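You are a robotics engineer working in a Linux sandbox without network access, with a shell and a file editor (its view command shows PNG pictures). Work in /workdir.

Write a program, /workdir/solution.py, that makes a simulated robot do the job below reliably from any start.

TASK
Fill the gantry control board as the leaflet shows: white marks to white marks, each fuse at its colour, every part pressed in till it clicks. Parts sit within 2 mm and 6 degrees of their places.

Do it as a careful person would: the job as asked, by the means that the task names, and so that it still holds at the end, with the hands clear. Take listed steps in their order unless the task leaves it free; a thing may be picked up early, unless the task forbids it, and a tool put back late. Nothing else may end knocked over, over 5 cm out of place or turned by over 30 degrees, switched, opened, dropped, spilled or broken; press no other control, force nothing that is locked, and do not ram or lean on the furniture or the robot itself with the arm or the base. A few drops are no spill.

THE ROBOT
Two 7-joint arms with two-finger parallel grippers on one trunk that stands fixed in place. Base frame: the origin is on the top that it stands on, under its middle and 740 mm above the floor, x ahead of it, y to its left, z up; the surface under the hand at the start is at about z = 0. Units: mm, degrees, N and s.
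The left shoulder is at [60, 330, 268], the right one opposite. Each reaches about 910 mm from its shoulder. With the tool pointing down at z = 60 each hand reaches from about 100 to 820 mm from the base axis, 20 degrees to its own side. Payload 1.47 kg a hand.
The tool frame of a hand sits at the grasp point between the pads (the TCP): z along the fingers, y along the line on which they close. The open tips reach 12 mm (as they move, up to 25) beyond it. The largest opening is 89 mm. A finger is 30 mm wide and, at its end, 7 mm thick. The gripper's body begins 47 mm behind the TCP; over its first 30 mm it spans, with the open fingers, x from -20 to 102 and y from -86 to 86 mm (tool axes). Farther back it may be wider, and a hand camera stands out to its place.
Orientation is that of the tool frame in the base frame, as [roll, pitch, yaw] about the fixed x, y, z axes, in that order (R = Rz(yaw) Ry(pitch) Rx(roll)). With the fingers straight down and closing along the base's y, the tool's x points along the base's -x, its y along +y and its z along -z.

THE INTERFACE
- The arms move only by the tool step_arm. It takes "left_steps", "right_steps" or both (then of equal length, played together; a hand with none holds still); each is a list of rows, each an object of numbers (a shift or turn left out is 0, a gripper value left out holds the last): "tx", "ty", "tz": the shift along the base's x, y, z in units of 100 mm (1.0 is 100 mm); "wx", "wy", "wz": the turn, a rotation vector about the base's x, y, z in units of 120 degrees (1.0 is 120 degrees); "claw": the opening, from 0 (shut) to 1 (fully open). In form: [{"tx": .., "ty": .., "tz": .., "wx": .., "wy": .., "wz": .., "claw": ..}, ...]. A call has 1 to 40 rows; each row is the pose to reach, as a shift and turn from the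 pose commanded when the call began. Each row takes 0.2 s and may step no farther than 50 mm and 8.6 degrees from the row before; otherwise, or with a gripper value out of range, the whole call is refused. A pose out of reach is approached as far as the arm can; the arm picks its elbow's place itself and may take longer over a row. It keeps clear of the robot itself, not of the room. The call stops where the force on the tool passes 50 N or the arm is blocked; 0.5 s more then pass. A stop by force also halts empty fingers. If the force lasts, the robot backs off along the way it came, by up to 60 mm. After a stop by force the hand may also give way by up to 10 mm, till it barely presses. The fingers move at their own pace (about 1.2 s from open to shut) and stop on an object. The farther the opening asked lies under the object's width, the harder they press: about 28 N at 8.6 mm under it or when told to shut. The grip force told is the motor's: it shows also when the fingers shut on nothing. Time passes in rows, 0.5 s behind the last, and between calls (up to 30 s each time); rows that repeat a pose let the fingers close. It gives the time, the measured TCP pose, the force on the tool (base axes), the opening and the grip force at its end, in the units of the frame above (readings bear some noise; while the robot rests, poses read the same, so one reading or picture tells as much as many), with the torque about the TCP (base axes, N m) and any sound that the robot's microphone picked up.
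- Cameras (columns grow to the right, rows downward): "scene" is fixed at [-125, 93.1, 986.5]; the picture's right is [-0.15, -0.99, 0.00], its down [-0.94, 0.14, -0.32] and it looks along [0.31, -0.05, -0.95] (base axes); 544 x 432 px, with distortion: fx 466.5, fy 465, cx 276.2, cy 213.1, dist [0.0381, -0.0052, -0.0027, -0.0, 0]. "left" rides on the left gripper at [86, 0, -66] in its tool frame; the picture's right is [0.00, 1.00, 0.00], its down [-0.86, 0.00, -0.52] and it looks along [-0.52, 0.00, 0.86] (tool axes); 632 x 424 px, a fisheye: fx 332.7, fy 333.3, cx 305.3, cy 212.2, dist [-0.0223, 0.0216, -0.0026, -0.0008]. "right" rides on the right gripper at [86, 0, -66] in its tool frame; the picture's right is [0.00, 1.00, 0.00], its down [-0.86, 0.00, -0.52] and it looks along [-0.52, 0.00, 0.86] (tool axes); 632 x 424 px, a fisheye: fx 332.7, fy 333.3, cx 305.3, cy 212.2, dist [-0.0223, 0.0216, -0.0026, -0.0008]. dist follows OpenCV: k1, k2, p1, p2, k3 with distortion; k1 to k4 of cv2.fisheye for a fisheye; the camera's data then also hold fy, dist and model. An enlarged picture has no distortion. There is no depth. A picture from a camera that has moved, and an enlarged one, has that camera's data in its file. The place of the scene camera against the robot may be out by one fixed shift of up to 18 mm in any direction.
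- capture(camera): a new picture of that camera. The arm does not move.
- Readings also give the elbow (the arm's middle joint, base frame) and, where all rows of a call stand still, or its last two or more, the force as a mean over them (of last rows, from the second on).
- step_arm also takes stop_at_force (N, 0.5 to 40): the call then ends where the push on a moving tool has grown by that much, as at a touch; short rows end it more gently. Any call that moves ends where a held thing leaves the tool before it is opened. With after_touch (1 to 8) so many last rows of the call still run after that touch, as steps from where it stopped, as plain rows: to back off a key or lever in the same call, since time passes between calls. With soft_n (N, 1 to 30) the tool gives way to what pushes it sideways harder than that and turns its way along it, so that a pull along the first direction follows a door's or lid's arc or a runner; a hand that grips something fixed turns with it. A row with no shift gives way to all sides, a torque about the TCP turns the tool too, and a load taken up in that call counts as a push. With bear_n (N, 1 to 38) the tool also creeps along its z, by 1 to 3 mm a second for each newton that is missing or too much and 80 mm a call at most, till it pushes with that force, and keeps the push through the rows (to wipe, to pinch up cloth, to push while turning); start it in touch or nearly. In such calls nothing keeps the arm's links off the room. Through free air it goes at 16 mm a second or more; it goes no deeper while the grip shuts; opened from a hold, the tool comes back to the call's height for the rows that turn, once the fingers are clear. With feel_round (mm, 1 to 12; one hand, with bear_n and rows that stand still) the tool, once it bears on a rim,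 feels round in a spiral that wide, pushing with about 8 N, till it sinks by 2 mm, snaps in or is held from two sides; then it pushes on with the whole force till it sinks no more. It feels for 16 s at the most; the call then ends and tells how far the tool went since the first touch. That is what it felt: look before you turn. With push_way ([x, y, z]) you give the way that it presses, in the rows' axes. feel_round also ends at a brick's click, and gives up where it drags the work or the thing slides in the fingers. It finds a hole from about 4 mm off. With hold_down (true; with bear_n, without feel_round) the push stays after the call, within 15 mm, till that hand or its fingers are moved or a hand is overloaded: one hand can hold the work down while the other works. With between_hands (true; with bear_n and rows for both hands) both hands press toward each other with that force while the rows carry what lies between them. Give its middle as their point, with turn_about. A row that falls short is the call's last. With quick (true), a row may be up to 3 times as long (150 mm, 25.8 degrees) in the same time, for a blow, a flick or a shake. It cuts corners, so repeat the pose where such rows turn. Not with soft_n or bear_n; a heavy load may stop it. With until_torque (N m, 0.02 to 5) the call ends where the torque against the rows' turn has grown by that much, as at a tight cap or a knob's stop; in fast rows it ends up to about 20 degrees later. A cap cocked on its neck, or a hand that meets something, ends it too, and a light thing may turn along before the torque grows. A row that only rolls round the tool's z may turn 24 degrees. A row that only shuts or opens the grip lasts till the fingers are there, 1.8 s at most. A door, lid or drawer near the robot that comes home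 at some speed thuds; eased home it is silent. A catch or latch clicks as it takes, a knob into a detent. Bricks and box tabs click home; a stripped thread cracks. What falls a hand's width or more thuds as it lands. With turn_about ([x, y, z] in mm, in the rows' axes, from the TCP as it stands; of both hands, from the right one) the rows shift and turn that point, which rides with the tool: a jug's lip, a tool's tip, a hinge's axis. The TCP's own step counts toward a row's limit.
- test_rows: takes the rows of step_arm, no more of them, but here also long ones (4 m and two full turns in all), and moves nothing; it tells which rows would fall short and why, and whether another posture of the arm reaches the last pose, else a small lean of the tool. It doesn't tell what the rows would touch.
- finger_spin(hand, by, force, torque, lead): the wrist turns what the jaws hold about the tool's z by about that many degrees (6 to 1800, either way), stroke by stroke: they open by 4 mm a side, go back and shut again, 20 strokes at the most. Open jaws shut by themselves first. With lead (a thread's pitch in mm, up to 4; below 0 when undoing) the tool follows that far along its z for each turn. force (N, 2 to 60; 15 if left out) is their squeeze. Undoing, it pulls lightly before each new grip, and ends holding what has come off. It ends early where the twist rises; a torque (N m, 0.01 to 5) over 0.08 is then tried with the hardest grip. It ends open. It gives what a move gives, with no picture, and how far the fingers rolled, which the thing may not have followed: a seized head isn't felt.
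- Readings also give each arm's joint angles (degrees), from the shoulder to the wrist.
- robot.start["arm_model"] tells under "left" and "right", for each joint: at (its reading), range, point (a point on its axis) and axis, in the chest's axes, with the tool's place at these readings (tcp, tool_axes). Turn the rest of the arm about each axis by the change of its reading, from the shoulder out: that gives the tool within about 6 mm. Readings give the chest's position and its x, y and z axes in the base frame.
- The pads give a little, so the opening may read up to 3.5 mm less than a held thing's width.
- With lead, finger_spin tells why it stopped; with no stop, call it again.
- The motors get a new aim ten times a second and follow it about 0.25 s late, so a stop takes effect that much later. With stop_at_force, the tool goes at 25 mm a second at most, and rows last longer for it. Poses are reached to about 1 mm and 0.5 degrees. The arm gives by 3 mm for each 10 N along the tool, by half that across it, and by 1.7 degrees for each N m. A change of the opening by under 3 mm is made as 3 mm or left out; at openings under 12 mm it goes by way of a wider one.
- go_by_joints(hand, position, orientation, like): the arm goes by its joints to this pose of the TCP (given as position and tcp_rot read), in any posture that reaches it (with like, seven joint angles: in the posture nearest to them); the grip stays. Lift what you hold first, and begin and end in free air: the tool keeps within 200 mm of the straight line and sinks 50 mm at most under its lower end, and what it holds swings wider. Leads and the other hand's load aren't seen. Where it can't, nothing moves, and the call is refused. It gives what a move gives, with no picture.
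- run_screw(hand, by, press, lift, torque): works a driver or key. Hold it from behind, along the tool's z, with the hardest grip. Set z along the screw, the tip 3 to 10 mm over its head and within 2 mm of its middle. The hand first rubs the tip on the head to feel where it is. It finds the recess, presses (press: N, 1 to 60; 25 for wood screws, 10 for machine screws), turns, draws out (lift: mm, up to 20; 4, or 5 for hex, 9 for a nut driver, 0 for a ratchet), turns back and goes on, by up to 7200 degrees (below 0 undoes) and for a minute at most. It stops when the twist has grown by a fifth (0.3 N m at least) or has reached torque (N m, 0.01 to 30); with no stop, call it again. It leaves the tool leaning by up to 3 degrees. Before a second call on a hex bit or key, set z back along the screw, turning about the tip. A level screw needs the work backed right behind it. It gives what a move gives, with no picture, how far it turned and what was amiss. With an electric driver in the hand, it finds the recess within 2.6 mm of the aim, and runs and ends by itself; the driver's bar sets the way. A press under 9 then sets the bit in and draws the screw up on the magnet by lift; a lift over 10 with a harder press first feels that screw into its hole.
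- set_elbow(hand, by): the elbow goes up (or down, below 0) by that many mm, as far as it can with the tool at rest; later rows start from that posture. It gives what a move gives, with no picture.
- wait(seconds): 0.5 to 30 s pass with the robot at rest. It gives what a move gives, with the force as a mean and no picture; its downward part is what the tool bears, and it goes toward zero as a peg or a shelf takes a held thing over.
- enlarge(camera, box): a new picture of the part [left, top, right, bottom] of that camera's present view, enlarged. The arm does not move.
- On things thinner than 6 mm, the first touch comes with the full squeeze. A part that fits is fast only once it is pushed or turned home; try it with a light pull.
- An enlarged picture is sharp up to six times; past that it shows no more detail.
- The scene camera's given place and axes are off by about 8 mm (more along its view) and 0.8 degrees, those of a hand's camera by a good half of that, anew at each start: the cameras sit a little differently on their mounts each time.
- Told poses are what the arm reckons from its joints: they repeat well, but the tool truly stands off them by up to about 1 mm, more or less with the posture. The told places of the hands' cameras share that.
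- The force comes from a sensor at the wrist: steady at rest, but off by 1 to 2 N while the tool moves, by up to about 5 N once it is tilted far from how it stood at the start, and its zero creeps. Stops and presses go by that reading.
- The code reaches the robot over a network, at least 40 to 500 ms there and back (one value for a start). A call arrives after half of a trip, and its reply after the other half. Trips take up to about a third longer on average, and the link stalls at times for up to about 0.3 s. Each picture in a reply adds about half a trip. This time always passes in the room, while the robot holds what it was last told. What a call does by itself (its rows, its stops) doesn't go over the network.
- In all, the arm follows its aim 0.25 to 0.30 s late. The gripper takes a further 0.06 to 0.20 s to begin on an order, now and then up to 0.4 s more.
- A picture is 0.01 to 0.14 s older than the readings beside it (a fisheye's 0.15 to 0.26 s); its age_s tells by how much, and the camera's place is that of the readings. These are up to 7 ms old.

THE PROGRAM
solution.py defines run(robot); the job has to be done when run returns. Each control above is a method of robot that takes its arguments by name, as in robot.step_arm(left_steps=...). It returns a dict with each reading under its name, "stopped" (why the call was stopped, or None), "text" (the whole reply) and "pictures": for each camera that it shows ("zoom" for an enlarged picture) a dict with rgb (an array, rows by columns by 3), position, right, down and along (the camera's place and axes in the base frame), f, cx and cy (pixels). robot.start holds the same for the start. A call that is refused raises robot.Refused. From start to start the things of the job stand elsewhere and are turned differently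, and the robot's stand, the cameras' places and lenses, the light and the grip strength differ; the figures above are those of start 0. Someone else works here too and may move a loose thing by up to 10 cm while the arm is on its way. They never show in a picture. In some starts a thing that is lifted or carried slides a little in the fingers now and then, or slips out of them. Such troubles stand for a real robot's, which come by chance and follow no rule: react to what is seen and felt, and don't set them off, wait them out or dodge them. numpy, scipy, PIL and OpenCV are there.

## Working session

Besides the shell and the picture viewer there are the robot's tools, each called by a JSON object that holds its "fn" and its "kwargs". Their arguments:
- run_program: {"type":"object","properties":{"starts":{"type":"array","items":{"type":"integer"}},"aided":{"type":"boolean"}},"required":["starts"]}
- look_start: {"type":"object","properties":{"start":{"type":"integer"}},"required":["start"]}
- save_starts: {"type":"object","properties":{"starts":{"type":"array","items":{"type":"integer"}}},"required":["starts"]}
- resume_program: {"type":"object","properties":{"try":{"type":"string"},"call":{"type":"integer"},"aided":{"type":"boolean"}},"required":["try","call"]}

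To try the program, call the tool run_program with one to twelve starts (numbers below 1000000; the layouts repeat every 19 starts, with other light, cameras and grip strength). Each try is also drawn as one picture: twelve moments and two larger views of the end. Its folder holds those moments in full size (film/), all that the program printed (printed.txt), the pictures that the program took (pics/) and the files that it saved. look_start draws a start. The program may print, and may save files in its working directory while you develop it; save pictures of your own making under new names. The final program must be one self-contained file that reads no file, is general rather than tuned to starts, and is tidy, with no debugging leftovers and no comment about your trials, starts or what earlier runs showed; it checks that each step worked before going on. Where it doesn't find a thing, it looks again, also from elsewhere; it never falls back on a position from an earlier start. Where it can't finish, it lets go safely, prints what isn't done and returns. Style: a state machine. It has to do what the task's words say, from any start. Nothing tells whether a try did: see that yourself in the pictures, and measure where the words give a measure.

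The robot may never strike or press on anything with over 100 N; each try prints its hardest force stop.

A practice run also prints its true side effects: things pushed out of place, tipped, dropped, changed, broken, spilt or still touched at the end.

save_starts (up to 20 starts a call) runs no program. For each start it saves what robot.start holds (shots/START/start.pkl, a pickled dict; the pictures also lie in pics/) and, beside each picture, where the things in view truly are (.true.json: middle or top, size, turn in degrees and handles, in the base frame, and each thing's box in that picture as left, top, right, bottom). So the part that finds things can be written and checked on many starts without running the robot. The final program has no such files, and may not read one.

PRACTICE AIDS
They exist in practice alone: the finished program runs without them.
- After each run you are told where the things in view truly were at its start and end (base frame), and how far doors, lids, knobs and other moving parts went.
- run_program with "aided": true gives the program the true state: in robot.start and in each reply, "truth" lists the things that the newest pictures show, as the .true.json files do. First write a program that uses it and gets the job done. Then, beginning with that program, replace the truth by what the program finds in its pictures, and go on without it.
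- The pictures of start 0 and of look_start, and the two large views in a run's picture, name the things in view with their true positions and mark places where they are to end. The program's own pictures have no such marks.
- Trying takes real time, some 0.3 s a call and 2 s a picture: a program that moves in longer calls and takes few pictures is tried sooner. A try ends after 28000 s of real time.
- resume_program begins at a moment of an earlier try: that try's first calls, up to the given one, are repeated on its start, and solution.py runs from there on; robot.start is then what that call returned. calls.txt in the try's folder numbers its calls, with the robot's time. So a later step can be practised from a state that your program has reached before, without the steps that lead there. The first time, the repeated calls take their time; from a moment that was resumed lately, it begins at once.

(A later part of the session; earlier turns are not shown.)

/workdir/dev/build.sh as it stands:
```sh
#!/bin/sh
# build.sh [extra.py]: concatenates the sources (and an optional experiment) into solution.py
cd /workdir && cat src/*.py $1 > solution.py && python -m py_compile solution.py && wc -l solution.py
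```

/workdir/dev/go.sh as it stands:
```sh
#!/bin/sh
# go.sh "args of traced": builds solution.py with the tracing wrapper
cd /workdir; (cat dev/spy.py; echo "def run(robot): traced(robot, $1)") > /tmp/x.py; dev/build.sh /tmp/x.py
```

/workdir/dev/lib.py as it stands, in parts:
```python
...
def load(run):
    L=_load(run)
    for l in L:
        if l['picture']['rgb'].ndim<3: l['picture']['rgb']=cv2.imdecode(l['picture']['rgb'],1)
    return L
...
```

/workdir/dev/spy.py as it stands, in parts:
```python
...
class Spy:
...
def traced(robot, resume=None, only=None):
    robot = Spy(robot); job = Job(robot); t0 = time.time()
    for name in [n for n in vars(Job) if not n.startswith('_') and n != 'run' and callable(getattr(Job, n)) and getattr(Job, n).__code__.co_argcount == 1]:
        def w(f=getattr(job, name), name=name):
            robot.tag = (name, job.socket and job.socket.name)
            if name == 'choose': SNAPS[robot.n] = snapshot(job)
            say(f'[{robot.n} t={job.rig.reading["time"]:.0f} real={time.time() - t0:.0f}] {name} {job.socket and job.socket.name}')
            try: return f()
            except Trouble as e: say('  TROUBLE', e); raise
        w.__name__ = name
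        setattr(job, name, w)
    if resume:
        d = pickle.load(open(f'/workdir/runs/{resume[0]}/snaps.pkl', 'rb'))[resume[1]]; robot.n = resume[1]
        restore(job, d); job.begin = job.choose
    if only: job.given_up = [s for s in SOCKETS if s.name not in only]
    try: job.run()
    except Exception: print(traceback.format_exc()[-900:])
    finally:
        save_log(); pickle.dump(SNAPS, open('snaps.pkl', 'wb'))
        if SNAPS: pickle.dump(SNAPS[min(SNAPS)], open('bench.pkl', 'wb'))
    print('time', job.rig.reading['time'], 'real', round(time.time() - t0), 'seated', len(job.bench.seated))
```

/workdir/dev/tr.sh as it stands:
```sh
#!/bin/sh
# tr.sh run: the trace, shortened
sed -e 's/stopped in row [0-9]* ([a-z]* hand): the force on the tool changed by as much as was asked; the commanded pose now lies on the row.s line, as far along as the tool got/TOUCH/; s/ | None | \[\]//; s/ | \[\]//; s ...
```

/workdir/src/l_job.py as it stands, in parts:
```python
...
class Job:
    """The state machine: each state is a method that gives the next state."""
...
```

```bash
cd /workdir; cat src/k_hands.py src/l_job.py
```

```text
# ---------------------------------------------------------- handling parts

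def rolls_of(part, step=15):
    """The turns about its own axis that a part's outline does not give away."""
    return [turn(part.pose[:3, 2], a) for a in (range(0, 360, step) if part.kind.round else (0,))]


class Hands:
    """Takes, passes, lays down and seats one part at a time."""

    PRESS = 30.0

    def __init__(self, mover, scout, planner):
        self.mover, self.scout, self.planner = mover, scout, planner
        self.rig, self.bench = mover.rig, mover.bench
        self.hand = self.kind = self.grasp = None

    def note_hold(self, hand, kind=None, grasp=None):
        self.hand, self.kind, self.grasp = hand, kind, grasp
        for each in HANDS:
            self.mover.held[each] = Part(kind, inverse(grasp.tool)) if grasp and each == hand else None

    def held(self):
        """The held part as it now stands in the base frame."""
        return Part(self.kind, self.rig.tool(self.hand) @ inverse(self.grasp.tool))

    def grips(self, hand, hold):
        return max(hold.width - 4.0, 1.0) < self.rig.opening(hand) < hold.width + 1.5

    def check_hold(self):
        if not self.grips(self.hand, self.grasp.hold):
            raise Trouble(f'the {self.kind.name} has slipped in the {self.hand} hand')

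    def go(self, hand, pose, near):
        """Travel to a pose in a posture near to these joint angles."""
        joints = self.rig.arms[hand].solve(pose, near)
        if joints is None:
            raise Trouble(f'the {hand} arm has no posture for that pose')
        self.mover.travel(hand, pose, joints)

    def adjust(self, hand, pose):
        """Make a short, exact move."""
        self.rig.swing(hand, pose, self.rig.joints(hand))

    def rise(self, hand, height):
        """Lift a hand, straight up if it can and else backward."""
        for pose in (moved(self.rig.aim[hand], height * Z), self.rig.aim[hand] @ shift(z=-height)):
            if self.rig.reaches(hand, pose):
                return self.rig.glide(hand, pose, 10.0)
        raise Trouble(f'the {hand} hand cannot rise')

    def close_in(self, hand, pose, beyond=0.0):
        """Slide the open fingers round a part. A touch near the end of the way is the floor under it."""
        if not self.rig.reaches(hand, pose):
            raise Trouble(f'the {hand} hand would meet the robot')
        if self.rig.feel(hand, pose @ shift(z=beyond)):
            short = apply(inverse(self.rig.tool(hand)), pose[:3, 3])[2]
            self.adjust(hand, self.rig.tool(hand) @ shift(z=-0.7 if short < 2.5 else -STANDOFF + short))
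            if short >= 2.5:
                raise Trouble(f'the {hand} fingers met something {short:.0f} mm early')

    def shut_on(self, hand, part, grasp):
        """Grip a part, and give the grasp as it came about."""
        self.rig.grip(hand, 0)
        if not self.grips(hand, grasp.hold):
            width = self.rig.opening(hand)
            self.rig.grip(hand, grasp.opening)
            raise Trouble(f'the {hand} fingers shut to {width:.0f} mm and not on the {part.kind.name}')
        astray = apply(inverse(part.pose @ grasp.tool), self.rig.tool(hand)[:3, 3])
        return replace(grasp, tool=grasp.tool @ shift(astray[0], 0, astray[2]))

    def hover_over(self, part, move):
        """Bring the open fingers over a loose part and measure it from there. Gives None where it is gone."""
        hand = move.hand
        self.mover.park(OTHER[hand])
        self.rig.grip(hand, move.grasp.opening)
        self.go(hand, move.pose @ shift(z=-STANDOFF), move.joints)
        view = self.scout.look(hand, part.middle, part.kind.shape.span + 14)
        seen = followed(view, self.bench.grounded(part), resting(part), [turn(Z, quarter + a) for quarter in (0, 90, 180, 270) for a in range(-12, 13, 4)], 7)
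        return seen if seen.worth > 0.3 else None

    def pick(self, part, move):
        hand, pose = move.hand, part.pose @ move.grasp.tool
        self.adjust(hand, pose @ shift(z=-STANDOFF))
        tips = box_gaps(posed(pose, move.grasp.boxes()), TABLE).min() - self.bench.floor(part.middle)
        self.close_in(hand, pose, 2.0 if -2 < tips < 1.5 else 0.0)
        self.note_hold(hand, part.kind, self.shut_on(hand, part, move.grasp))
        self.bench.loose.remove(part)
        self.rise(hand, 40)
        self.check_hold()

    def measure_held(self, view=None):
        """Measure how the part sits in the fingers."""
        self.grasp = self.grasp.squared(self.kind)
        part, tool = self.held(), self.rig.tool(self.hand)
        view = view or self.scout.look(self.hand, part.middle, part.kind.shape.span + 8)
        self.check_hold()
        stiffness = loose_in_roll(part, spring((2, 0.5, 0.7), (0.2, 3, 0.2), inverse(self.grasp.tool)))
        seen = followed(view, part, stiffness, [turn(tool[:3, 1], a) @ roll for a in range(-15, 16, 5) for roll in rolls_of(part)], 5)
        if seen.worth < 0.15:
            raise Trouble(f'the {part.kind.name} does not show in the {self.hand} hand as it should')
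        self.note_hold(self.hand, self.kind, replace(self.grasp, tool=inverse(seen.pose) @ tool))

    def pass_over(self, giving, taking):
        """Pass the held part to the other hand."""
        giver, taker, grasp = giving.hand, taking.hand, taking.grasp
        self.mover.park(taker)
        self.go(giver, giving.pose, giving.joints)
        self.check_hold()
        self.rig.grip(taker, grasp.opening)
        far = taking.pose @ shift(z=-STANDOFF - 35)
        self.go(taker, far, taking.joints)
        try:
            taken = self.take_over(taking)
        except Trouble:
            self.rig.glide(taker, far, 10.0)
            raise
        self.rig.grip(giver, self.grasp.hold.width + 9)
        self.note_hold(taker, self.kind, taken)
        self.rig.glide(giver, self.rig.aim[giver] @ shift(z=-STANDOFF - 35), 10.0)
        self.check_hold()

    def take_over(self, taking):
        """Shut the free hand on the part that the other holds out to it."""
        taker, grasp, expected = taking.hand, taking.grasp, taking.pose @ inverse(taking.grasp.tool)
        self.measure_held()
        part = self.held()
        if norm(part.middle - apply(expected, self.kind.shape.middle)) > 1.5:
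            raise Trouble(f'the {self.kind.name} has slid in the {self.hand} hand')
        self.adjust(taker, taking.pose @ shift(z=-STANDOFF))
        view = self.scout.look(taker, part.middle, part.kind.shape.span + 10)
        view.blockers.append((finger_shape(self.rig.opening(self.hand)), self.rig.tool(self.hand)))
        seen = followed(view, part, loose_in_roll(part, spring(0.8, 1.0)), rolls_of(part), 3)
        if seen.worth > 0.2:
            part = seen
        if part.kind.round:
            roll = heading(apply(inverse(placed(part.pose, (0, 0, 0))), expected[:3, 0]))
            grasp = replace(grasp, tool=turn(Z, roll) @ grasp.tool)
        self.adjust(taker, part.pose @ grasp.tool @ shift(z=-STANDOFF))
        self.close_in(taker, part.pose @ grasp.tool)
        return self.shut_on(taker, part, grasp)

    def lay_down(self, move):
        """Lay the held part on the table, and give it as it then lies."""
        hand = self.hand
        self.mover.park(OTHER[hand])
        self.go(hand, moved(move.pose, 35 * Z), move.joints)
        self.rig.feel(hand, moved(move.pose, -3 * Z))
        if self.rig.tool(hand)[2, 3] > move.pose[2, 3] + 6:
            self.rise(hand, 30)
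            raise Trouble('the spot on the table is not free')
        part = self.held()
        self.let_go(self.grasp.hold.width + 10)
        return part

    def let_go(self, opening):
        hand = self.hand
        self.rig.grip(hand, opening)
        self.note_hold(hand)
        self.rise(hand, 35)

    def sight_board(self, view, part):
        """The board's pose as a close view shows it behind a part."""
        view.blockers.append((part.kind.shape, part.pose))
        fit = fit_edges([view], BOARD, self.bench.board, spring((1.5, 1.5, 0.4), (0.1, 0.1, 0.2)), (2, 1, 0.5))
        view.blockers.pop()
        if fit.support < 0.3:
            raise Trouble('the board does not show well')
        return fit.pose

    def sight_socket(self, socket):
        """The tool's pose that seats the held part, from one picture of it and the socket."""
        view = self.scout.look(self.hand, (self.held().middle + apply(self.bench.board, socket.seat[:3, 3])) / 2, 46)
        self.measure_held(view)
        seat = self.sight_board(view, self.held()) @ socket.seat
        return min((seat @ turn(Z, a) @ self.grasp.tool for a in self.kind.turns),
                   key=lambda goal: gap(goal, self.rig.tool(self.hand))[1])

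    def insert(self, socket, move):
        """Put the held part into a socket, press it and let go."""
        hand, pins = self.hand, -self.kind.shape.low[2]
        self.mover.park(OTHER[hand])
        self.go(hand, moved(move.pose, (pins + 10) * Z), move.joints)
        goal = self.sight_socket(socket)
        if gap(goal, move.pose)[1] > 10 or gap(goal, move.pose)[0] > 5:
            raise Trouble(f'the {self.kind.name} has shifted in the {hand} hand')
        for _ in range(3):
            self.adjust(hand, moved(goal, (pins + 4) * Z))
            goal, clicks = self.sight_socket(socket), self.rig.clicks
            self.adjust(hand, moved(goal, (pins + 3) * Z))
            self.rig.feel(hand, goal, 4.0, 2.0)
            for force in (10, 16, 22, 28):
                self.push(hand, goal, force)
                if self.rig.clicks > clicks:
                    break
            if (self.rig.tool(hand) - goal)[2, 3] < pins - 1.5:
                return self.let_go(self.grasp.hold.width + 7)
        raise Trouble(f'the {self.kind.name} does not enter {socket.name}')

    def push(self, hand, pose, force):
        """Press straight down to a pose and beyond it with this force, then ease off."""
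        below = moved(self.rig.aim[hand], ((pose - self.rig.aim[hand])[2, 3] - 0.6 * force) * Z)
        if not self.rig.step(hand, self.rig.rows(hand, below, 1.2), below, stop_at_force=force):
            self.adjust(hand, self.rig.tool(hand))

    def height_in(self, hand, socket):
        """How far the part in a socket stands above its seat, as a hand's camera sees it; None with no part there."""
        part = Part(socket.kind, self.bench.board @ socket.seat)
        view = self.scout.look(hand, part.middle, 46, socket)
        seat = self.sight_board(view, part) @ socket.seat
        stiffness = spring((0.15, 0.15, 2), (1.5, 1.5, 0.5))
        seen = max((judged([view], part.kind, fit_edges([view], part.kind.shape, seat @ shift(z=z), stiffness, (1.6, 0.9, 0.5)))
                    for z in np.arange(0, 1 - part.kind.shape.low[2], 2.0)), key=lambda found: found.worth)
        self.dbg = (seen.worth, untwist(inverse(seat) @ seen.pose), view, seen)
        return apply(inverse(seat), seen.middle)[2] - part.kind.shape.middle[2] if seen.worth > 0.25 else None

    def press_home(self, move):
        """Press a part down with the shut fingertips; the move is theirs with the part seated."""
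        hand = move.hand
        self.mover.park(OTHER[hand])
        self.rig.grip(hand, 0)
        self.go(hand, moved(move.pose, 25 * Z), move.joints)
        self.rig.feel(hand, move.pose)
        self.push(hand, move.pose, self.PRESS)
        self.rise(hand, 35)
        self.rig.grip(hand, 40)
        self.hand = hand


# --------------------------------------------------------------- the job

class Job:
    """The state machine: each state is a method that gives the next state."""

    MOST_STATES, MOST_TOURS, MOST_PRESSES = 70, 6, 3
    HOME = 1.2

    def __init__(self, robot):
        self.rig, self.bench = Rig(robot), Bench()
        self.mover = Mover(self.rig, self.bench)
        self.scout, self.planner = Scout(self.mover), Planner(self.mover)
        self.hands = Hands(self.mover, self.scout, self.planner)
        self.socket = self.part = self.move = self.taking = self.last_seen = None
        self.given_up = []
        self.states_used = self.mishaps = self.presses = self.clicks = 0

    def run(self):
        state = self.begin
        while state:
            self.states_used += 1
            if self.states_used == self.MOST_STATES:
                state = self.give_up
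            elif self.states_used == self.MOST_STATES + 10:
                state = self.finish
            try:
                state = state()
            except Trouble as trouble:
                print(f'{self.socket.name if self.socket else "Survey"}: {trouble}.')
                state = self.recover

    def begin(self):
        for hand in HANDS:
            self.rig.glide(hand, moved(self.rig.tool(hand), max(0, 320 - self.rig.tool(hand)[2, 3]) * Z))
        return self.survey

    def survey(self):
        if self.scout.tours >= self.MOST_TOURS:
            return self.give_up
        self.scout.survey()
        return self.locate if self.socket else self.choose

    def choose(self):
        """Turn to the leaflet's next step."""
        self.socket = next((s for s in SOCKETS if s not in self.bench.seated and s not in self.given_up), None)
        self.part = self.move = None
        self.states_used = self.mishaps = 0
        self.planner.barred.clear()
        return self.locate if self.socket else self.finish

    def locate(self):
        """Choose a loose part for the socket, and measure it closely unless it plainly stands upright."""
        kind, self.move = self.socket.kind, None
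        parts = ([part for part in self.bench.loose if part.kind is kind]
                 or [part for part in self.bench.doubtful if part.kind is kind])
        if not parts:
            return self.survey
        self.part = self.scout.confirmed(max(parts, key=lambda part: part.worth))
        return self.approach if self.part else self.locate

    def search(self):
        self.scout.search_near(self.last_seen)
        return self.locate

    def approach(self):
        part = self.part
        self.move = self.planner.picking(part, self.socket)
        if not self.move:
            self.planner.barred.clear()
            raise Trouble(f'the fingers have no room round the {part.kind.name}')
        seen = self.hands.hover_over(part, self.move)
        if not seen:
            self.bench.loose.remove(part)
            self.last_seen = part.middle
            return self.search
        distance, angle = gap(part.pose, seen.pose)
        part.pose = seen.pose
        return self.pick if distance < 2.5 and angle < 12 else self.approach

    def pick(self):
        self.hands.pick(self.part, self.move)
        return self.route

    def route(self):
        """See how the part sits in the fingers, and choose its way from there."""
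        hands, obstacles, self.move = self.hands, self.bench.obstacles(), None
        hands.measure_held()
        self.move = self.planner.seating(hands.hand, hands.grasp, self.socket, obstacles)
        if self.move:
            return self.insert
        for taken in self.planner.takings(hands.hand, hands.grasp, self.socket, obstacles)[:2]:
            self.move, self.taking = self.planner.meeting(hands.hand, hands.grasp, taken) or (None, None)
            if self.move:
                return self.pass_over
        return self.lay_down

    def pass_over(self):
        self.hands.pass_over(self.move, self.taking)
        return self.route

    def lay_down(self):
        hands = self.hands
        self.move = self.planner.setting_down(hands.hand, hands.kind, hands.grasp)
        if not self.move:
            raise Trouble('there is no free spot on the table')
        self.part = hands.lay_down(self.move)
        self.bench.loose.append(self.part)
        return self.locate if self.states_used < self.MOST_STATES else self.give_up

    def insert(self):
        self.clicks, self.presses = self.rig.clicks, 0
        self.hands.insert(self.socket, self.move)
        return self.verify

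    def verify(self):
        """A part is home when it has clicked and shows at the height of its seat."""
        height, seat = self.hands.height_in(self.hands.hand, self.socket), self.bench.board @ self.socket.seat
        if height is None:
            self.last_seen = seat[:3, 3]
            return self.search
        if height < self.HOME and (self.rig.clicks > self.clicks or self.presses):
            self.bench.seated[self.socket] = Part(self.socket.kind, seat)
            return self.choose
        return self.press if self.presses < self.MOST_PRESSES else self.give_up

    def press(self):
        self.presses += 1
        self.move = self.planner.pressing(self.socket)
        if not self.move:
            return self.give_up
        self.hands.press_home(self.move)
        return self.verify

    def recover(self):
        """Go on from what the hands now hold."""
        hands, move, self.move = self.hands, self.move, None
        self.mishaps += 1
        if not self.socket:
            return self.begin
        if hands.grasp and self.rig.opening(hands.hand) < 1.0:
            self.last_seen = hands.held().middle
            hands.let_go(40)
            return self.search
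        if move:
            self.planner.bar(move.hand, move.pose)
        if hands.grasp:
            return self.route if self.mishaps % 3 and hands.grips(hands.hand, hands.grasp.hold) else self.lay_down
        if self.part:
            self.part.worth = 0.0
        return self.locate

    def give_up(self):
        self.states_used = max(self.states_used, self.MOST_STATES)
        if self.hands.grasp:
            return self.lay_down
        self.given_up += [self.socket] if self.socket else SOCKETS
        return self.choose

    def finish(self):
        for hand in HANDS:
            try:
                self.mover.park(hand)
            except Trouble as trouble:
                print(f'Parking: {trouble}.')
        missing = [socket.name for socket in SOCKETS if socket not in self.bench.seated]
        print('Not done: ' + ', '.join(missing) if missing else 'All parts are seated.')


def run(robot):
    Job(robot).run()
```

```bash
cd /workdir; python - <<'E'
s=open('dev/spy.py').read()
s=s.replace("""    robot = Spy(robot); job = Job(robot); t0 = time.time()
""","""    robot = Spy(robot); t0 = time.time()
    if resume:
        first = f'/workdir/runs/{resume[0]}/start.pkl'
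        first = pickle.load(open(first if os.path.exists(first) else f'/workdir/shots/{resume[0].split("start")[1]}/start.pkl', 'rb'))
        now = {**first, **robot.start, 'pictures': first['pictures']}
        robot.start = first; job = Job(robot); job.rig.reading = dict(now); robot.last = dict(now)
    else:
        job = Job(robot)
    pickle.dump({k: v for k, v in robot.start.items()}, open('start.pkl', 'wb'))
""")
open('dev/spy.py','w').write(s)
E
dev/go.sh "resume=('019_start4',75)"; python -c "
import pickle;d=pickle.load(open('runs/019_start4/snaps.pkl','rb'));print(d.keys())"; tail -5 runs/019_start4/calls.txt | cut -c1-200
```

```text
2231 solution.py
dict_keys([75])
95 127.3 s go_by_joints
96 128.8 s step_arm
97 130.4 s step_arm
98 132.6 s step_arm
99 135.8 s step_arm
```

{"fn": "resume_program", "kwargs": {"try": "019_start4", "call": 75}}

```text
start 4: the program ran to its end; ended at 1434 s after 993 calls; force stops 0; side effects: none; picture: runs/021_start4/film.png
truly, at the start (base frame, mm): purple stepper driver middle [368.0, 275.0, 12.0], turned -123.0 degrees; green terminal block middle [449.0, -266.0, 12.0], turned 97.0 degrees; purple stepper driver middle [424.0, 258.0, 12.0], turned 77.0 degrees; green terminal block middle [403.0, -23.0, 7.0], turned 89.0 degrees; purple stepper driver middle [167.0, 234.0, 12.0], turned 119.0 degrees; green terminal block middle [426.0, -159.0, 12.0], turned -113.0 degrees; red fuse middle [132.0, 13.0, 3.0], turned 177.0 degrees; blue fuse middle [246.0, -140.0, 3.0], turned 121.0 degrees; yellow fuse middle [153.0, -71.0, 3.0], turned -120.0 degrees; black relay middle [301.0, 215.0, 18.0], turned 177.0 degrees; black relay middle [239.0, 209.0, 18.0], turned -5.0 degrees; blue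 processor module middle [483.0, 329.0, 10.0], turned 140.0 degrees; brown capacitor middle [438.0, -80.0, 9.0], turned 39.0 degrees; control board leaflet middle [577.0, 33.0, 133.0], turned -90.0 degrees; pink parts holder middle [335.0, -195.0, 8.0], turned -90.0 degrees; dark output flange middle [302.0, 550.0, 26.0], turned -80.0 degrees
truly, at the end (base frame, mm): purple stepper driver middle [301.0, 125.0, 26.0], turned -90.0 degrees; green terminal block middle [351.0, 125.0, 26.0], turned -90.0 degrees; purple stepper driver middle [301.0, 77.0, 26.0], turned -90.0 degrees; green terminal block middle [351.0, 77.0, 26.0], turned -90.0 degrees; purple stepper driver middle [301.0, 29.0, 26.0], turned -91.0 degrees; green terminal block middle [351.0, 29.0, 26.0], turned -90.0 degrees; red fuse middle [245.0, 26.0, 24.0], turned -90.0 degrees; blue fuse middle [245.0, -4.0, 24.0], turned 90.0 degrees; yellow fuse middle [245.0, -34.0, 24.0], turned -90.0 degrees; black relay middle [301.0, 215.0, 18.0], turned 177.0 degrees; black relay middle [247.0, 128.0, 32.0], turned -90.0 degrees; blue processor module middle [317.0, -58.0, 24.0], turned -90.0 degrees; brown capacitor middle [328.0, -21.0, 38.0], turned -90.0 degrees; pink puzzle piece middle [340.0, -475.0, 16.0], turned 176.0 degrees; dark output flange middle [302.0, 550.0, 26.0], turned -80.0 degrees; white puzzle piece middle [380.0, -368.0, 16.0], turned 96.0 degrees
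DRIVER X: the driver does not show in the left hand as it should.
DRIVER X: the driver does not show in the left hand as it should.
DRIVER X: the driver does not show in the left hand as it should.
15 A: the fingers have no room round the blue fuse.
Not done: 2200 uF, RELAY B
time 1434.0 real 1846 seated 11
```

```bash
cd /workdir; dev/tr.sh 021 | grep -v "^ #.*{} pos" | cut -c1-200 | head -210
```

```text
[75 t=87 real=0] choose None
[75 t=87 real=0] locate PROCESSOR
[75 t=87 real=0] approach PROCESSOR
 plan [482.74 329.89 9.57] ('left', 0.3, 'hold1 w12 +13 z[0. 0. -1.] x[-1. 0. -0.] tip[-1. 0. 6.11] A172')
 followed#0 processor worth 0.63 moved [0.28 -1.51 -0.02] turned [0.1 -0.12 0.03]
[79 t=92 real=6] pick PROCESSOR
 #82 left {'saf': 4.0} pos [483.5, 329.7, 37.2] F [0.1, 0.1, 0.5] w 25.2 g 0.1
[85 t=98 real=13] route PROCESSOR
 followed#1 processor worth 0.47 moved [0.02 0.03 -0.22] turned [-0.02 0.11 -0.05]
[87 t=100 real=15] insert PROCESSOR
 followed#2 processor worth 0.53 moved [0.29 -0.13 -0.16] turned [-0.02 -0.32 -0.05]
 goal [315.4 -58.4 50.93] from here [-0.36 0.11 -15.78 -0.05 -0.46 -0.06] hold1 w12 +13 z[-0. 0. -1.] x[-1. -0. 0.] tip[-1.63 0.13 6.24] A172
 followed#3 processor worth 0.55 moved [-0.1 -0.15 0.08] turned [0.01 0.35 -0.09]
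 goal [315.52 -58.08 51.12] from here [0.09 0.18 -9.98 -0.1 0.39 -0.02] hold1 w12 +13 z[0. -0. -1.] x[-1. -0. -0.] tip[-1.55 0.15 6.16] A172
 #96 left {'saf': 4.0} pos [315.7, -58.4, 56.1] F [0.7, -0.5, -0.5] w 12.6 g 28.0 | TOUCH
 #97 left {'saf': 10} pos [315.8, -58.4, 55.7] F [0.2, 0.2, 0.6] w 12.6 g 28.0 | TOUCH
 #98 left {'saf': 16} pos [315.7, -58.3, 54.7] F [0.9, -0.8, -2.1] w 12.6 g 27.9 | TOUCH
 #99 left {'saf': 22} pos [315.7, -58.4, 51.3] F [-0.1, 0.6, 0.6] w 12.6 g 27.8 | TOUCH | snap
[102 t=120 real=45] verify PROCESSOR
 height 0.6953478661334094 ((0.6234691553404569), ([0.04, 0.04, 0.7 , 0.1 , -0.16, 0.35]))
[104 t=121 real=47] choose PROCESSOR
[104 t=121 real=47] locate DRIVER X
[104 t=121 real=47] approach DRIVER X
 plan [367.37 275.76 11.46] ('left', 0.2, 'hold1 w12.25 +13 z[-0. 0. -1.] x[1. 0. -0.] tip[1.49 0. 6.83] A132')
 followed#5 driver worth 0.48 moved [1.01 -1.18 0.75] turned [0.16 0.06 0.24]
[108 t=127 real=53] pick DRIVER X
 #111 left {'saf': 4.0} pos [369.2, 274.5, 38.1] F [-0.1, -0.1, 0.2] w 25.2 g 0.1
[114 t=133 real=61] route DRIVER X
 followed#6 driver worth 0.20 moved [-0.31 -0.04 -0.24] turned [0.11 -0.15 0.07]
[116 t=134 real=63] insert DRIVER X
 followed#7 driver worth 0.12 moved [6.05 -4.25 -0.29] turned [0.01 14.37 0.03]
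 TROUBLE the driver does not show in the left hand as it should
[119 t=137 real=68] recover DRIVER X
[119 t=137 real=68] route DRIVER X
 followed#8 driver worth 0.11 moved [5.95 -4.23 -0.18] turned [-0.04 13.59 -0.02]
 TROUBLE the driver does not show in the left hand as it should
[120 t=137 real=70] recover DRIVER X
[120 t=137 real=70] route DRIVER X
 followed#9 driver worth 0.11 moved [6.1 -4.23 -0.25] turned [-0.01 13.89 0.]
 TROUBLE the driver does not show in the left hand as it should
[121 t=137 real=71] recover DRIVER X
[121 t=137 real=71] lay_down DRIVER X
 #123 left {'saf': 4.0} pos [350.4, 300.1, 38.0] F [-0.3, 0.2, 1.1] w 12.6 g 28.1 | TOUCH
[126 t=145 real=80] locate DRIVER X
[126 t=145 real=80] approach DRIVER X
 plan [349.51 300.1 11.48] ('left', 0.3, 'hold0 w13.8 +13 z[0. 0. -1.] x[0. 1. 0.] tip[1.5 0. 6.8] A117')
 followed#10 driver worth 0.81 moved [0.05 0.36 0.54] turned [-0.18 0.32 0.13]
[130 t=150 real=84] pick DRIVER X
 #133 left {'saf': 4.0} pos [350.9, 300.0, 38.4] F [0.0, 0.0, 0.2] w 26.3 g 0.0
[136 t=156 real=91] route DRIVER X
 followed#11 driver worth 0.53 moved [0.08 0.23 0.47] turned [0.13 -0.05 -0.04]
[138 t=157 real=93] insert DRIVER X
 followed#12 driver worth 0.55 moved [0.02 -0.11 0.06] turned [0.12 -0.03 -0.02]
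 goal [302.48 124.37 51.68] from here [-0.24 -0.78 -15.62 0.1 0.17 0.08] hold0 w13.8 +13 z[-0. -0. -1.] x[-0. 1. -0.] tip[1.48 -0.66 6.32] A130
 followed#13 driver worth 0.53 moved [0.01 0.27 0.28] turned [0.17 -0.03 -0.02]
 goal [302.58 124.02 51.3] from here [0.2 0.02 -10.4 0.1 0.36 0.07] hold0 w13.8 +13 z[-0. -0.01 -1.] x[-0. 1. -0.01] tip[1.49 -0.93 6.03] A130
 #146 left {'saf': 4.0} pos [302.8, 124.7, 58.5] F [-0.3, 1.0, 1.1] w 14.1 g 27.6 | TOUCH
 #147 left {'saf': 10} pos [302.9, 124.8, 57.7] F [-0.7, 0.5, 1.9] w 14.1 g 27.6 | TOUCH
 #148 left {'saf': 16} pos [302.7, 124.7, 52.6] F [0.9, -0.8, -5.1] w 14.1 g 27.9 | TOUCH | snap
[151 t=171 real=115] verify DRIVER X
 height 1.192656994923551 ((0.565992376998142), ([0.11, 0.01, 1.19, -0.17, 0.14, 0.03]))
[153 t=172 real=117] choose DRIVER X
[153 t=172 real=117] locate DRIVER Y
[153 t=172 real=117] approach DRIVER Y
 plan [423.64 259.22 11.5] ('left', 0.3, 'hold0 w13.8 +13 z[0. -0. -1.] x[0. 1. -0.] tip[1.5 -0.01 6.81] A117')
 followed#15 driver worth 0.69 moved [0.8 -1.38 0.73] turned [-0.07 0.26 -0.06]
[157 t=180 real=124] pick DRIVER Y
 #160 left {'saf': 4.0} pos [423.3, 258.2, 38.9] F [-0.1, -0.1, 0.2] w 26.6 g 0.0
[163 t=186 real=128] route DRIVER Y
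 followed#16 driver worth 0.41 moved [-0.12 -0.69 0.44] turned [0.1 0.06 0.07]
[165 t=187 real=131] insert DRIVER Y
 followed#17 driver worth 0.57 moved [-0.07 -0.4 -0.07] turned [-0.09 0.01 0.01]
 goal [302.45 76.37 52.] from here [-0.55 -0.13 -15.8 -0.01 0.07 0.18] hold0 w13.8 +13 z[0. -0. -1.] x[0. 1. -0.] tip[1.57 -0.41 6.66] A120
 followed#18 driver worth 0.55 moved [-0.04 0.24 0.32] turned [-0.42 -0.01 -0.]
 goal [302.6 76.08 51.53] from here [0.85 0.02 -10.76 -0.03 -0.37 0.18] hold0 w13.8 +13 z[-0. 0. -1.] x[-0. 1. 0.] tip[1.54 -0.66 6.34] A130
 #173 left {'saf': 4.0} pos [303.2, 76.3, 58.3] F [-0.3, 0.2, 0.9] w 14.1 g 27.6 | TOUCH
 #174 left {'saf': 10} pos [303.0, 76.3, 58.1] F [-0.4, 0.3, 1.9] w 14.1 g 28.0 | TOUCH
 #175 left {'saf': 16} pos [302.7, 76.3, 53.0] F [1.0, -1.1, -5.2] w 14.1 g 27.5 | TOUCH | snap
[178 t=205 real=159] verify DRIVER Y
 height 1.3091725487642183 ((0.55670860686315), ([0.16, 0.01, 1.31, 0.62, 0.6 , -0.1]))
[180 t=206 real=161] press DRIVER Y
 #183 left {'saf': 4.0} pos [302.6, 76.9, 62.3] F [-0.8, 0.3, 1.0] w 0.0 g 22.3 | TOUCH
 #184 left {'saf': 30.0} pos [302.7, 76.9, 61.8] F [-1.0, 0.8, 2.0] w 0.0 g 22.0 | TOUCH
[187 t=218 real=176] verify DRIVER Y
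 height 0.35241298104490504 ((0.31337676835463235), ([0.14, 0.05, 0.35, 0.68, 0.37, -0.37]))
[189 t=220 real=178] choose DRIVER Y
[189 t=220 real=178] locate DRIVER Z
[189 t=220 real=178] approach DRIVER Z
 plan [167.22 234.79 11.41] ('right', 1.6, 'hold0 w13.8 +13 z[0. -0.21 -0.98] x[0. 0.98 -0.21] tip[1.5 -0.51 7.98] A107')
 followed#21 driver worth 0.65 moved [-0.99 -2.25 1.02] turned [-0.01 0.01 0.09]
[194 t=229 real=189] approach DRIVER Z
 plan [166.23 232.54 12.42] ('right', 1.6, 'hold0 w13.8 +13 z[0. -0.21 -0.98] x[0. 0.98 -0.21] tip[1.5 -0.51 7.98] A107')
 followed#22 driver worth 0.66 moved [0.06 -0.14 0.63] turned [-0.02 0.02 -0.02]
[198 t=232 real=194] pick DRIVER Z
 #201 right {'saf': 4.0} pos [167.8, 227.9, 38.9] F [0.3, 0.0, -0.3] w 26.6 g 0.1
[204 t=238 real=202] route DRIVER Z
 followed#23 driver worth 0.37 moved [-0.13 0.01 -0.2] turned [0.18 0.03 0.01]
[206 t=239 real=205] insert DRIVER Z
 followed#24 driver worth 0.48 moved [-0.06 0.1 0.33] turned [-0.38 -0. 0.]
 goal [301.92 33.74 52.19] from here [-3.01 0.76 -15.63 -0.15 -0.37 0.27] hold0 w13.8 +13 z[-0. -0.2 -0.98] x[0. 0.98 -0.2] tip[1.56 -0.66 7.65] A114
 followed#25 driver worth 0.51 moved [-0.07 0.06 0.03] turned [0.02 0.03 0.02]
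 goal [302.04 33.67 52.39] from here [-2.15 0.15 -9.87 -0.21 0.18 -0.2] hold0 w13.8 +13 z[0. -0.2 -0.98] x[0. 0.98 -0.2] tip[1.57 -0.72 7.62] A114
 #215 right {'saf': 4.0} pos [302.5, 34.0, 59.0] F [0.6, 0.8, 1.0] w 14.1 g 28.3 | TOUCH
 #216 right {'saf': 10} pos [302.3, 34.0, 58.7] F [0.3, 0.2, 2.2] w 14.1 g 28.0 | TOUCH
 #217 right {'saf': 16} pos [302.1, 34.1, 53.5] F [1.6, 2.1, -4.5] w 14.1 g 27.6 | TOUCH | snap
[220 t=257 real=227] verify DRIVER Z
 height 0.9788291801497326 ((0.5692299604847422), ([0.15, 0.14, 0.98, -0.06, 0.51, -0.56]))
[222 t=258 real=230] choose DRIVER Z
[222 t=258 real=230] locate MOTOR X
[222 t=258 real=230] approach MOTOR X
 plan [448.77 -265.78 12.] ('right', 0.4, 'hold0 w13 +13 z[0. -0. -1.] x[0. 1. -0.] tip[0. -0.01 5.05] A235')
 followed#27 terminal block worth 0.78 moved [-0.27 -0.71 0.63] turned [0.01 -0.29 -0.39]
[227 t=264 real=238] pick MOTOR X
 #230 right {'saf': 4.0} pos [448.1, -267.0, 38.7] F [-0.2, -0.1, 0.0] w 25.9 g 0.0
[233 t=271 real=244] route MOTOR X
 followed#28 terminal block worth 0.38 moved [0.02 -0.12 -0.08] turned [-0.1 0.16 0.08]
[235 t=272 real=247] insert MOTOR X
 followed#29 terminal block worth 0.27 moved [-0.06 -0.34 0.24] turned [-0.82 0.11 0.07]
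 goal [350.3 125.36 51.77] from here [-0. 0.01 -18.14 -0.06 -0.81 -0.09] hold0 w13 +13 z[0. 0.01 -1.] x[0. 1. 0.01] tip[0.06 0.64 4.78] A235
 followed#30 terminal block worth 0.29 moved [-0.06 -0.22 -0.17] turned [-0.25 0.11 0.06]
 goal [350.52 125.68 52.1] from here [0.28 0.19 -11.7 -0.05 -0.24 -0.09] hold0 w13 +13 z[0. 0.02 -1.] x[0. 1. 0.02] tip[0.06 0.85 4.95] A235
 #244 right {'saf': 4.0} pos [350.6, 126.2, 59.6] F [-0.2, 0.3, 0.4] w 12.9 g 28.2 | TOUCH
 #245 right {'saf': 10} pos [350.6, 125.9, 59.6] F [-0.7, -0.4, 1.2] w 12.9 g 28.3 | TOUCH
 #246 right {'saf': 16} pos [350.6, 125.7, 59.5] F [-0.7, -0.8, 1.8] w 12.9 g 27.4 | TOUCH
 #247 right {'saf': 22} pos [350.6, 125.8, 59.4] F [-0.7, -0.7, 1.9] w 12.9 g 27.8 | TOUCH
 #248 right {'saf': 28} pos [350.6, 125.8, 59.3] F [-0.3, -0.5, 1.7] w 12.9 g 27.9 | TOUCH
 followed#31 terminal block worth 0.28 moved [-0.07 0.49 0.4] turned [0.41 0.11 0.07]
 goal [350.45 125.25 51.75] from here [0.62 0.16 -12.25 -0.04 0.17 -0.1] hold0 w13 +13 z[0. 0.01 -1.] x[0. 1. 0.01] tip[0.06 0.37 4.55] A264
 #253 right {'saf': 4.0} pos [350.4, 126.0, 59.1] F [-0.1, 0.0, 0.6] w 12.9 g 27.8 | TOUCH
 #254 right {'saf': 10} pos [350.3, 125.8, 59.1] F [0.0, 0.2, 1.1] w 12.9 g 27.9 | TOUCH
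 #255 right {'saf': 16} pos [350.4, 125.6, 59.2] F [-0.4, -0.5, 2.1] w 12.9 g 27.7 | TOUCH
 #256 right {'saf': 22} pos [350.2, 125.9, 52.4] F [0.1, 0.1, 1.2] w 12.9 g 28.2 | TOUCH | snap
[259 t=307 real=303] verify MOTOR X
 height 0.5452285816925828 ((0.49159203424795517), ([0.08, 0.28, 0.55, -0.6 , -0. , -0.19]))
[261 t=308 real=305] choose MOTOR X
[261 t=308 real=305] locate MOTOR Y
 inspect [402.39 -22.72 5.61] (([402.61, -22.85, 7.32]), ([1. , 0. , 0.01]), 0.63)
[267 t=315 real=314] approach MOTOR Y
 plan [402.61 -22.85 6.6] ('right', 6.8, 'hold1 w22 +13 z[-0.98 0. -0.22] x[0.22 0. -0.98] tip[3.8 0. -9.08] A33')
 followed#35 terminal block worth 0.77 moved [-0.14 0.13 -0.33] turned [-0.11 0.11 0.06]
[271 t=325 real=328] pick MOTOR Y
 #274 right {'saf': 4.0} pos [394.3, -22.1, 34.7] F [0.3, 0.0, 0.3] w 34.8 g 0.0
[277 t=332 real=337] route MOTOR Y
 followed#36 terminal block worth 0.37 moved [0.52 0.17 -0.23] turned [-0.07 -0.06 0.04]
 meeting hold1 w22 +13 z[-0.98 0. -0.22] x[0.22 0. -0.98] tip[3.9 0.19 -10.06] A27 -> hold1 w22 +11 z[0.21 0. -0.98] x[-0.98 0. -0.21] tip[0.15 0. 7.32] A113 [('right', ([290.16, -47.88, 92.7]), ([0. 
[279 t=333 real=341] pass_over MOTOR Y
 followed#37 terminal block worth 0.18 moved [-0.08 -0.39 -0.02] turned [-0.06 -0.68 0.05]
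 followed#38 terminal block worth 0.45 moved [0.96 -0.12 0.01] turned [-0.17 -0.01 0.04]
 #290 left {'saf': 4.0} pos [290.5, -0.7, 105.1] F [-0.1, -0.2, 0.5] w 32.9 g 0.0
[293 t=366 real=397] route MOTOR Y
 followed#39 terminal block worth 0.54 moved [0.08 -0.78 0.05] turned [0.08 -1.05 -0.02]
[295 t=367 real=400] insert MOTOR Y
 followed#40 terminal block worth 0.56 moved [0.17 0.04 -0.43] turned [0.09 0.12 -0.04]
 goal [346.24 76.63 55.12] from here [-3.63 0.24 -17.3 0.04 -0.1 0.18] hold1 w22 +11 z[0.19 -0. -0.98] x[-0.98 -0. -0.19] tip[-0.05 -0.03 8.21] A101
 followed#41 terminal block worth 0.51 moved [-0.13 0.02 0.02] turned [0.07 0.32 -0.01]
 goal [346.15 76.67 54.99] from here [-2.75 0.11 -11.9 0.05 0.24 0.16] hold1 w22 +11 z[0.2 -0. -0.98] x[-0.98 -0. -0.2] tip[0.06 -0.02 8.19] A101
 #305 left {'saf': 4.0} pos [346.7, 76.2, 61.7] F [0.2, -0.3, 0.6] w 21.8 g 28.0 | TOUCH
 #306 left {'saf': 10} pos [346.7, 76.3, 61.8] F [-0.1, 0.0, 1.2] w 21.8 g 28.2 | TOUCH
 #307 left {'saf': 16} pos [346.5, 76.7, 60.6] F [0.3, -0.1, -0.9] w 21.8 g 28.1 | TOUCH
 #308 left {'saf': 22} pos [346.5, 76.2, 55.1] F [-0.6, 0.5, 0.8] w 21.8 g 28.3 | TOUCH | snap
[311 t=390 real=444] verify MOTOR Y
 height 0.39462776333411664 ((0.6071284295248547), ([-0.05, -0.22, 0.39, 0.16, 0.56, 0.14]))
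[313 t=391 real=446] choose MOTOR Y
[313 t=391 real=446] locate MOTOR Z
[313 t=391 real=446] approach MOTOR Z
 plan [424.88 -158.12 12.01] ('right', 0.2, 'hold0 w13 +13 z[0. 0.01 -1.] x[0. 1. 0.01] tip[0. 0.02 5.08] A235')
 followed#43 terminal block worth 0.73 moved [0.59 0.35 0.69] turned [0.15 0.04 -0.39]
[318 t=399 real=456] pick MOTOR Z
 #321 right {'saf': 4.0} pos [425.2, -157.8, 38.8] F [0.4, 0.1, -0.2] w 25.9 g 0.0
[324 t=405 real=461] route MOTOR Z
 followed#44 terminal block worth 0.26 moved [-0.14 -0.23 -0.23] turned [0.71 -0.09 0.01]
[326 t=406 real=463] insert MOTOR Z
 followed#45 terminal block worth 0.32 moved [-0.2 -0. 0.09] turned [0.33 -0.11 -0.]
 goal [350.58 29.64 52.21] from here [-1.87 1.25 -17.57 -0.33 0.44 0.04] hold0 w13 +13 z[-0. -0.01 -1.] x[-0. 1. -0.01] tip[0.2 0.21 5.29] A235
 followed#46 terminal block worth 0.37 moved [-0.2 -0.12 -0.08] turned [-0.26 -0.09 -0.]
 goal [350.67 29.66 52.36] from here [-0.47 0.49 -12.04 0.21 -0.31 0.04] hold0 w13 +13 z[-0. -0.01 -1.] x[-0. 1. -0.01] tip[0.2 0.32 5.37] A235
 #334 right {'saf': 4.0} pos [350.3, 29.9, 59.9] F [-0.1, 0.3, 0.3] w 12.9 g 27.7 | TOUCH
 #335 right {'saf': 10} pos [350.6, 30.1, 58.9] F [0.0, 0.0, 0.9] w 12.9 g 27.6 | TOUCH
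 #336 right {'saf': 16} pos [350.4, 30.2, 56.8] F [0.3, 0.8, 0.2] w 12.9 g 27.7 | TOUCH
 #337 right {'saf': 22} pos [350.5, 30.2, 53.2] F [-0.6, 0.3, 0.6] w 12.9 g 28.2 | TOUCH | snap
[340 t=425 real=490] verify MOTOR Z
 height 0.5367758369898779 ((0.5988984995039223), ([0.06, 0.17, 0.54, -0.81, -0.61, -0.35]))
[342 t=426 real=492] choose MOTOR Z
[342 t=426 real=492] locate 2200 uF
 inspect [437.06 -79.18 8.8] (([437.51, -79.72, 9.15]), ([0.97, -0.24, 0.]), 0.62)
[348 t=432 real=498] approach 2200 uF
 plan [437.51 -79.72 8.98] ('right', 4.3, 'hold1 w18 +13 z[-0.97 0.24 -0.] x[0. -0. -1.] tip[-4.86 1.19 3.6] A109')
 followed#50 capacitor worth 0.68 moved [0.3 -0.07 -0.11] turned [-0.34 0.15 0.08]
[353 t=444 real=513] pick 2200 uF
 #356 right {'saf': 4.0} pos [432.6, -73.3, 29.1] F [0.5, 0.1, -0.1] w 30.7 g 0.1
[359 t=450 real=518] route 2200 uF
 followed#51 capacitor worth 0.23 moved [0.14 0.11 0.18] turned [0.15 0.53 0.74]
 meeting hold1 w18 +13 z[-0.97 0.25 -0.01] x[0.01 -0. -1.] tip[-5.01 1.48 3.72] A109 -> hold1 w18 +11 z[0. 0. -1.] x[-0. -1. 0.] tip[0. 0. 21.7] A62 [('right', ([299.25, -42.6 , 87.01]), ([0.19, 0.76,
[361 t=451 real=522] pass_over 2200 uF
 followed#52 capacitor worth 0.18 moved [-0.04 -0.18 -0.22] turned [-0.12 -0.61 -0.49]
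 followed#53 capacitor worth 0.29 moved [-5.57 0.67 1.67] turned [-0.72 0.5 -65.66]
 #373 left {'saf': 4.0} pos [285.0, 1.1, 106.7] F [-0.1, -0.2, 0.1] w 28.9 g 0.0
[376 t=484 real=586] route 2200 uF
 followed#54 capacitor worth 0.35 moved [4.67 -0.59 -0.3] turned [0.16 -1.54 65.81]
[378 t=485 real=589] insert 2200 uF
 REFUSED go_by_joints it found no way there; nothing moved
 followed#55 capacitor worth 0.25 moved [0.44 -0.13 -0.54] turned [2.35 -0.16 -1.28]
 goal [326.74 -17.1 70.6] from here [1.69 -0.68 -16.26 -1.14 -2.46 1.1] hold1 w18 +11 z[-0. -0.03 -1.] x[0.02 -1. 0.03] tip[-0.33 -3.46 24.34] A47
 followed#56 capacitor worth 0.25 moved [0.42 0.64 -0.65] turned [-0.3 -0.18 0.61]
 goal [326.79 -17.76 71.18] from here [-0.6 -0.39 -10.64 -0.13 0.14 -0.45] hold1 w18 +11 z[-0. -0.02 -1.] x[0.01 -1. 0.02] tip[-0.34 -4.16 24.96] A31
 #388 left {'saf': 4.0} pos [327.4, -18.1, 79.1] F [-0.5, -0.2, 0.9] w 18.1 g 27.9 | TOUCH
 #389 left {'saf': 10} pos [327.6, -17.8, 79.0] F [0.5, -0.2, 1.0] w 18.1 g 28.1 | TOUCH
 #390 left {'saf': 16} pos [327.6, -20.0, 78.9] F [-0.1, -2.3, 2.1] w 18.1 g 27.2 | TOUCH
 #391 left {'saf': 22} pos [329.5, -24.7, 76.4] F [-1.2, -0.1, 3.9] w 18.1 g 28.1 | TOUCH
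 #392 left {'saf': 28} pos [329.2, -31.0, 72.1] F [-1.9, 1.2, 4.7] w 18.1 g 27.6 | TOUCH
```

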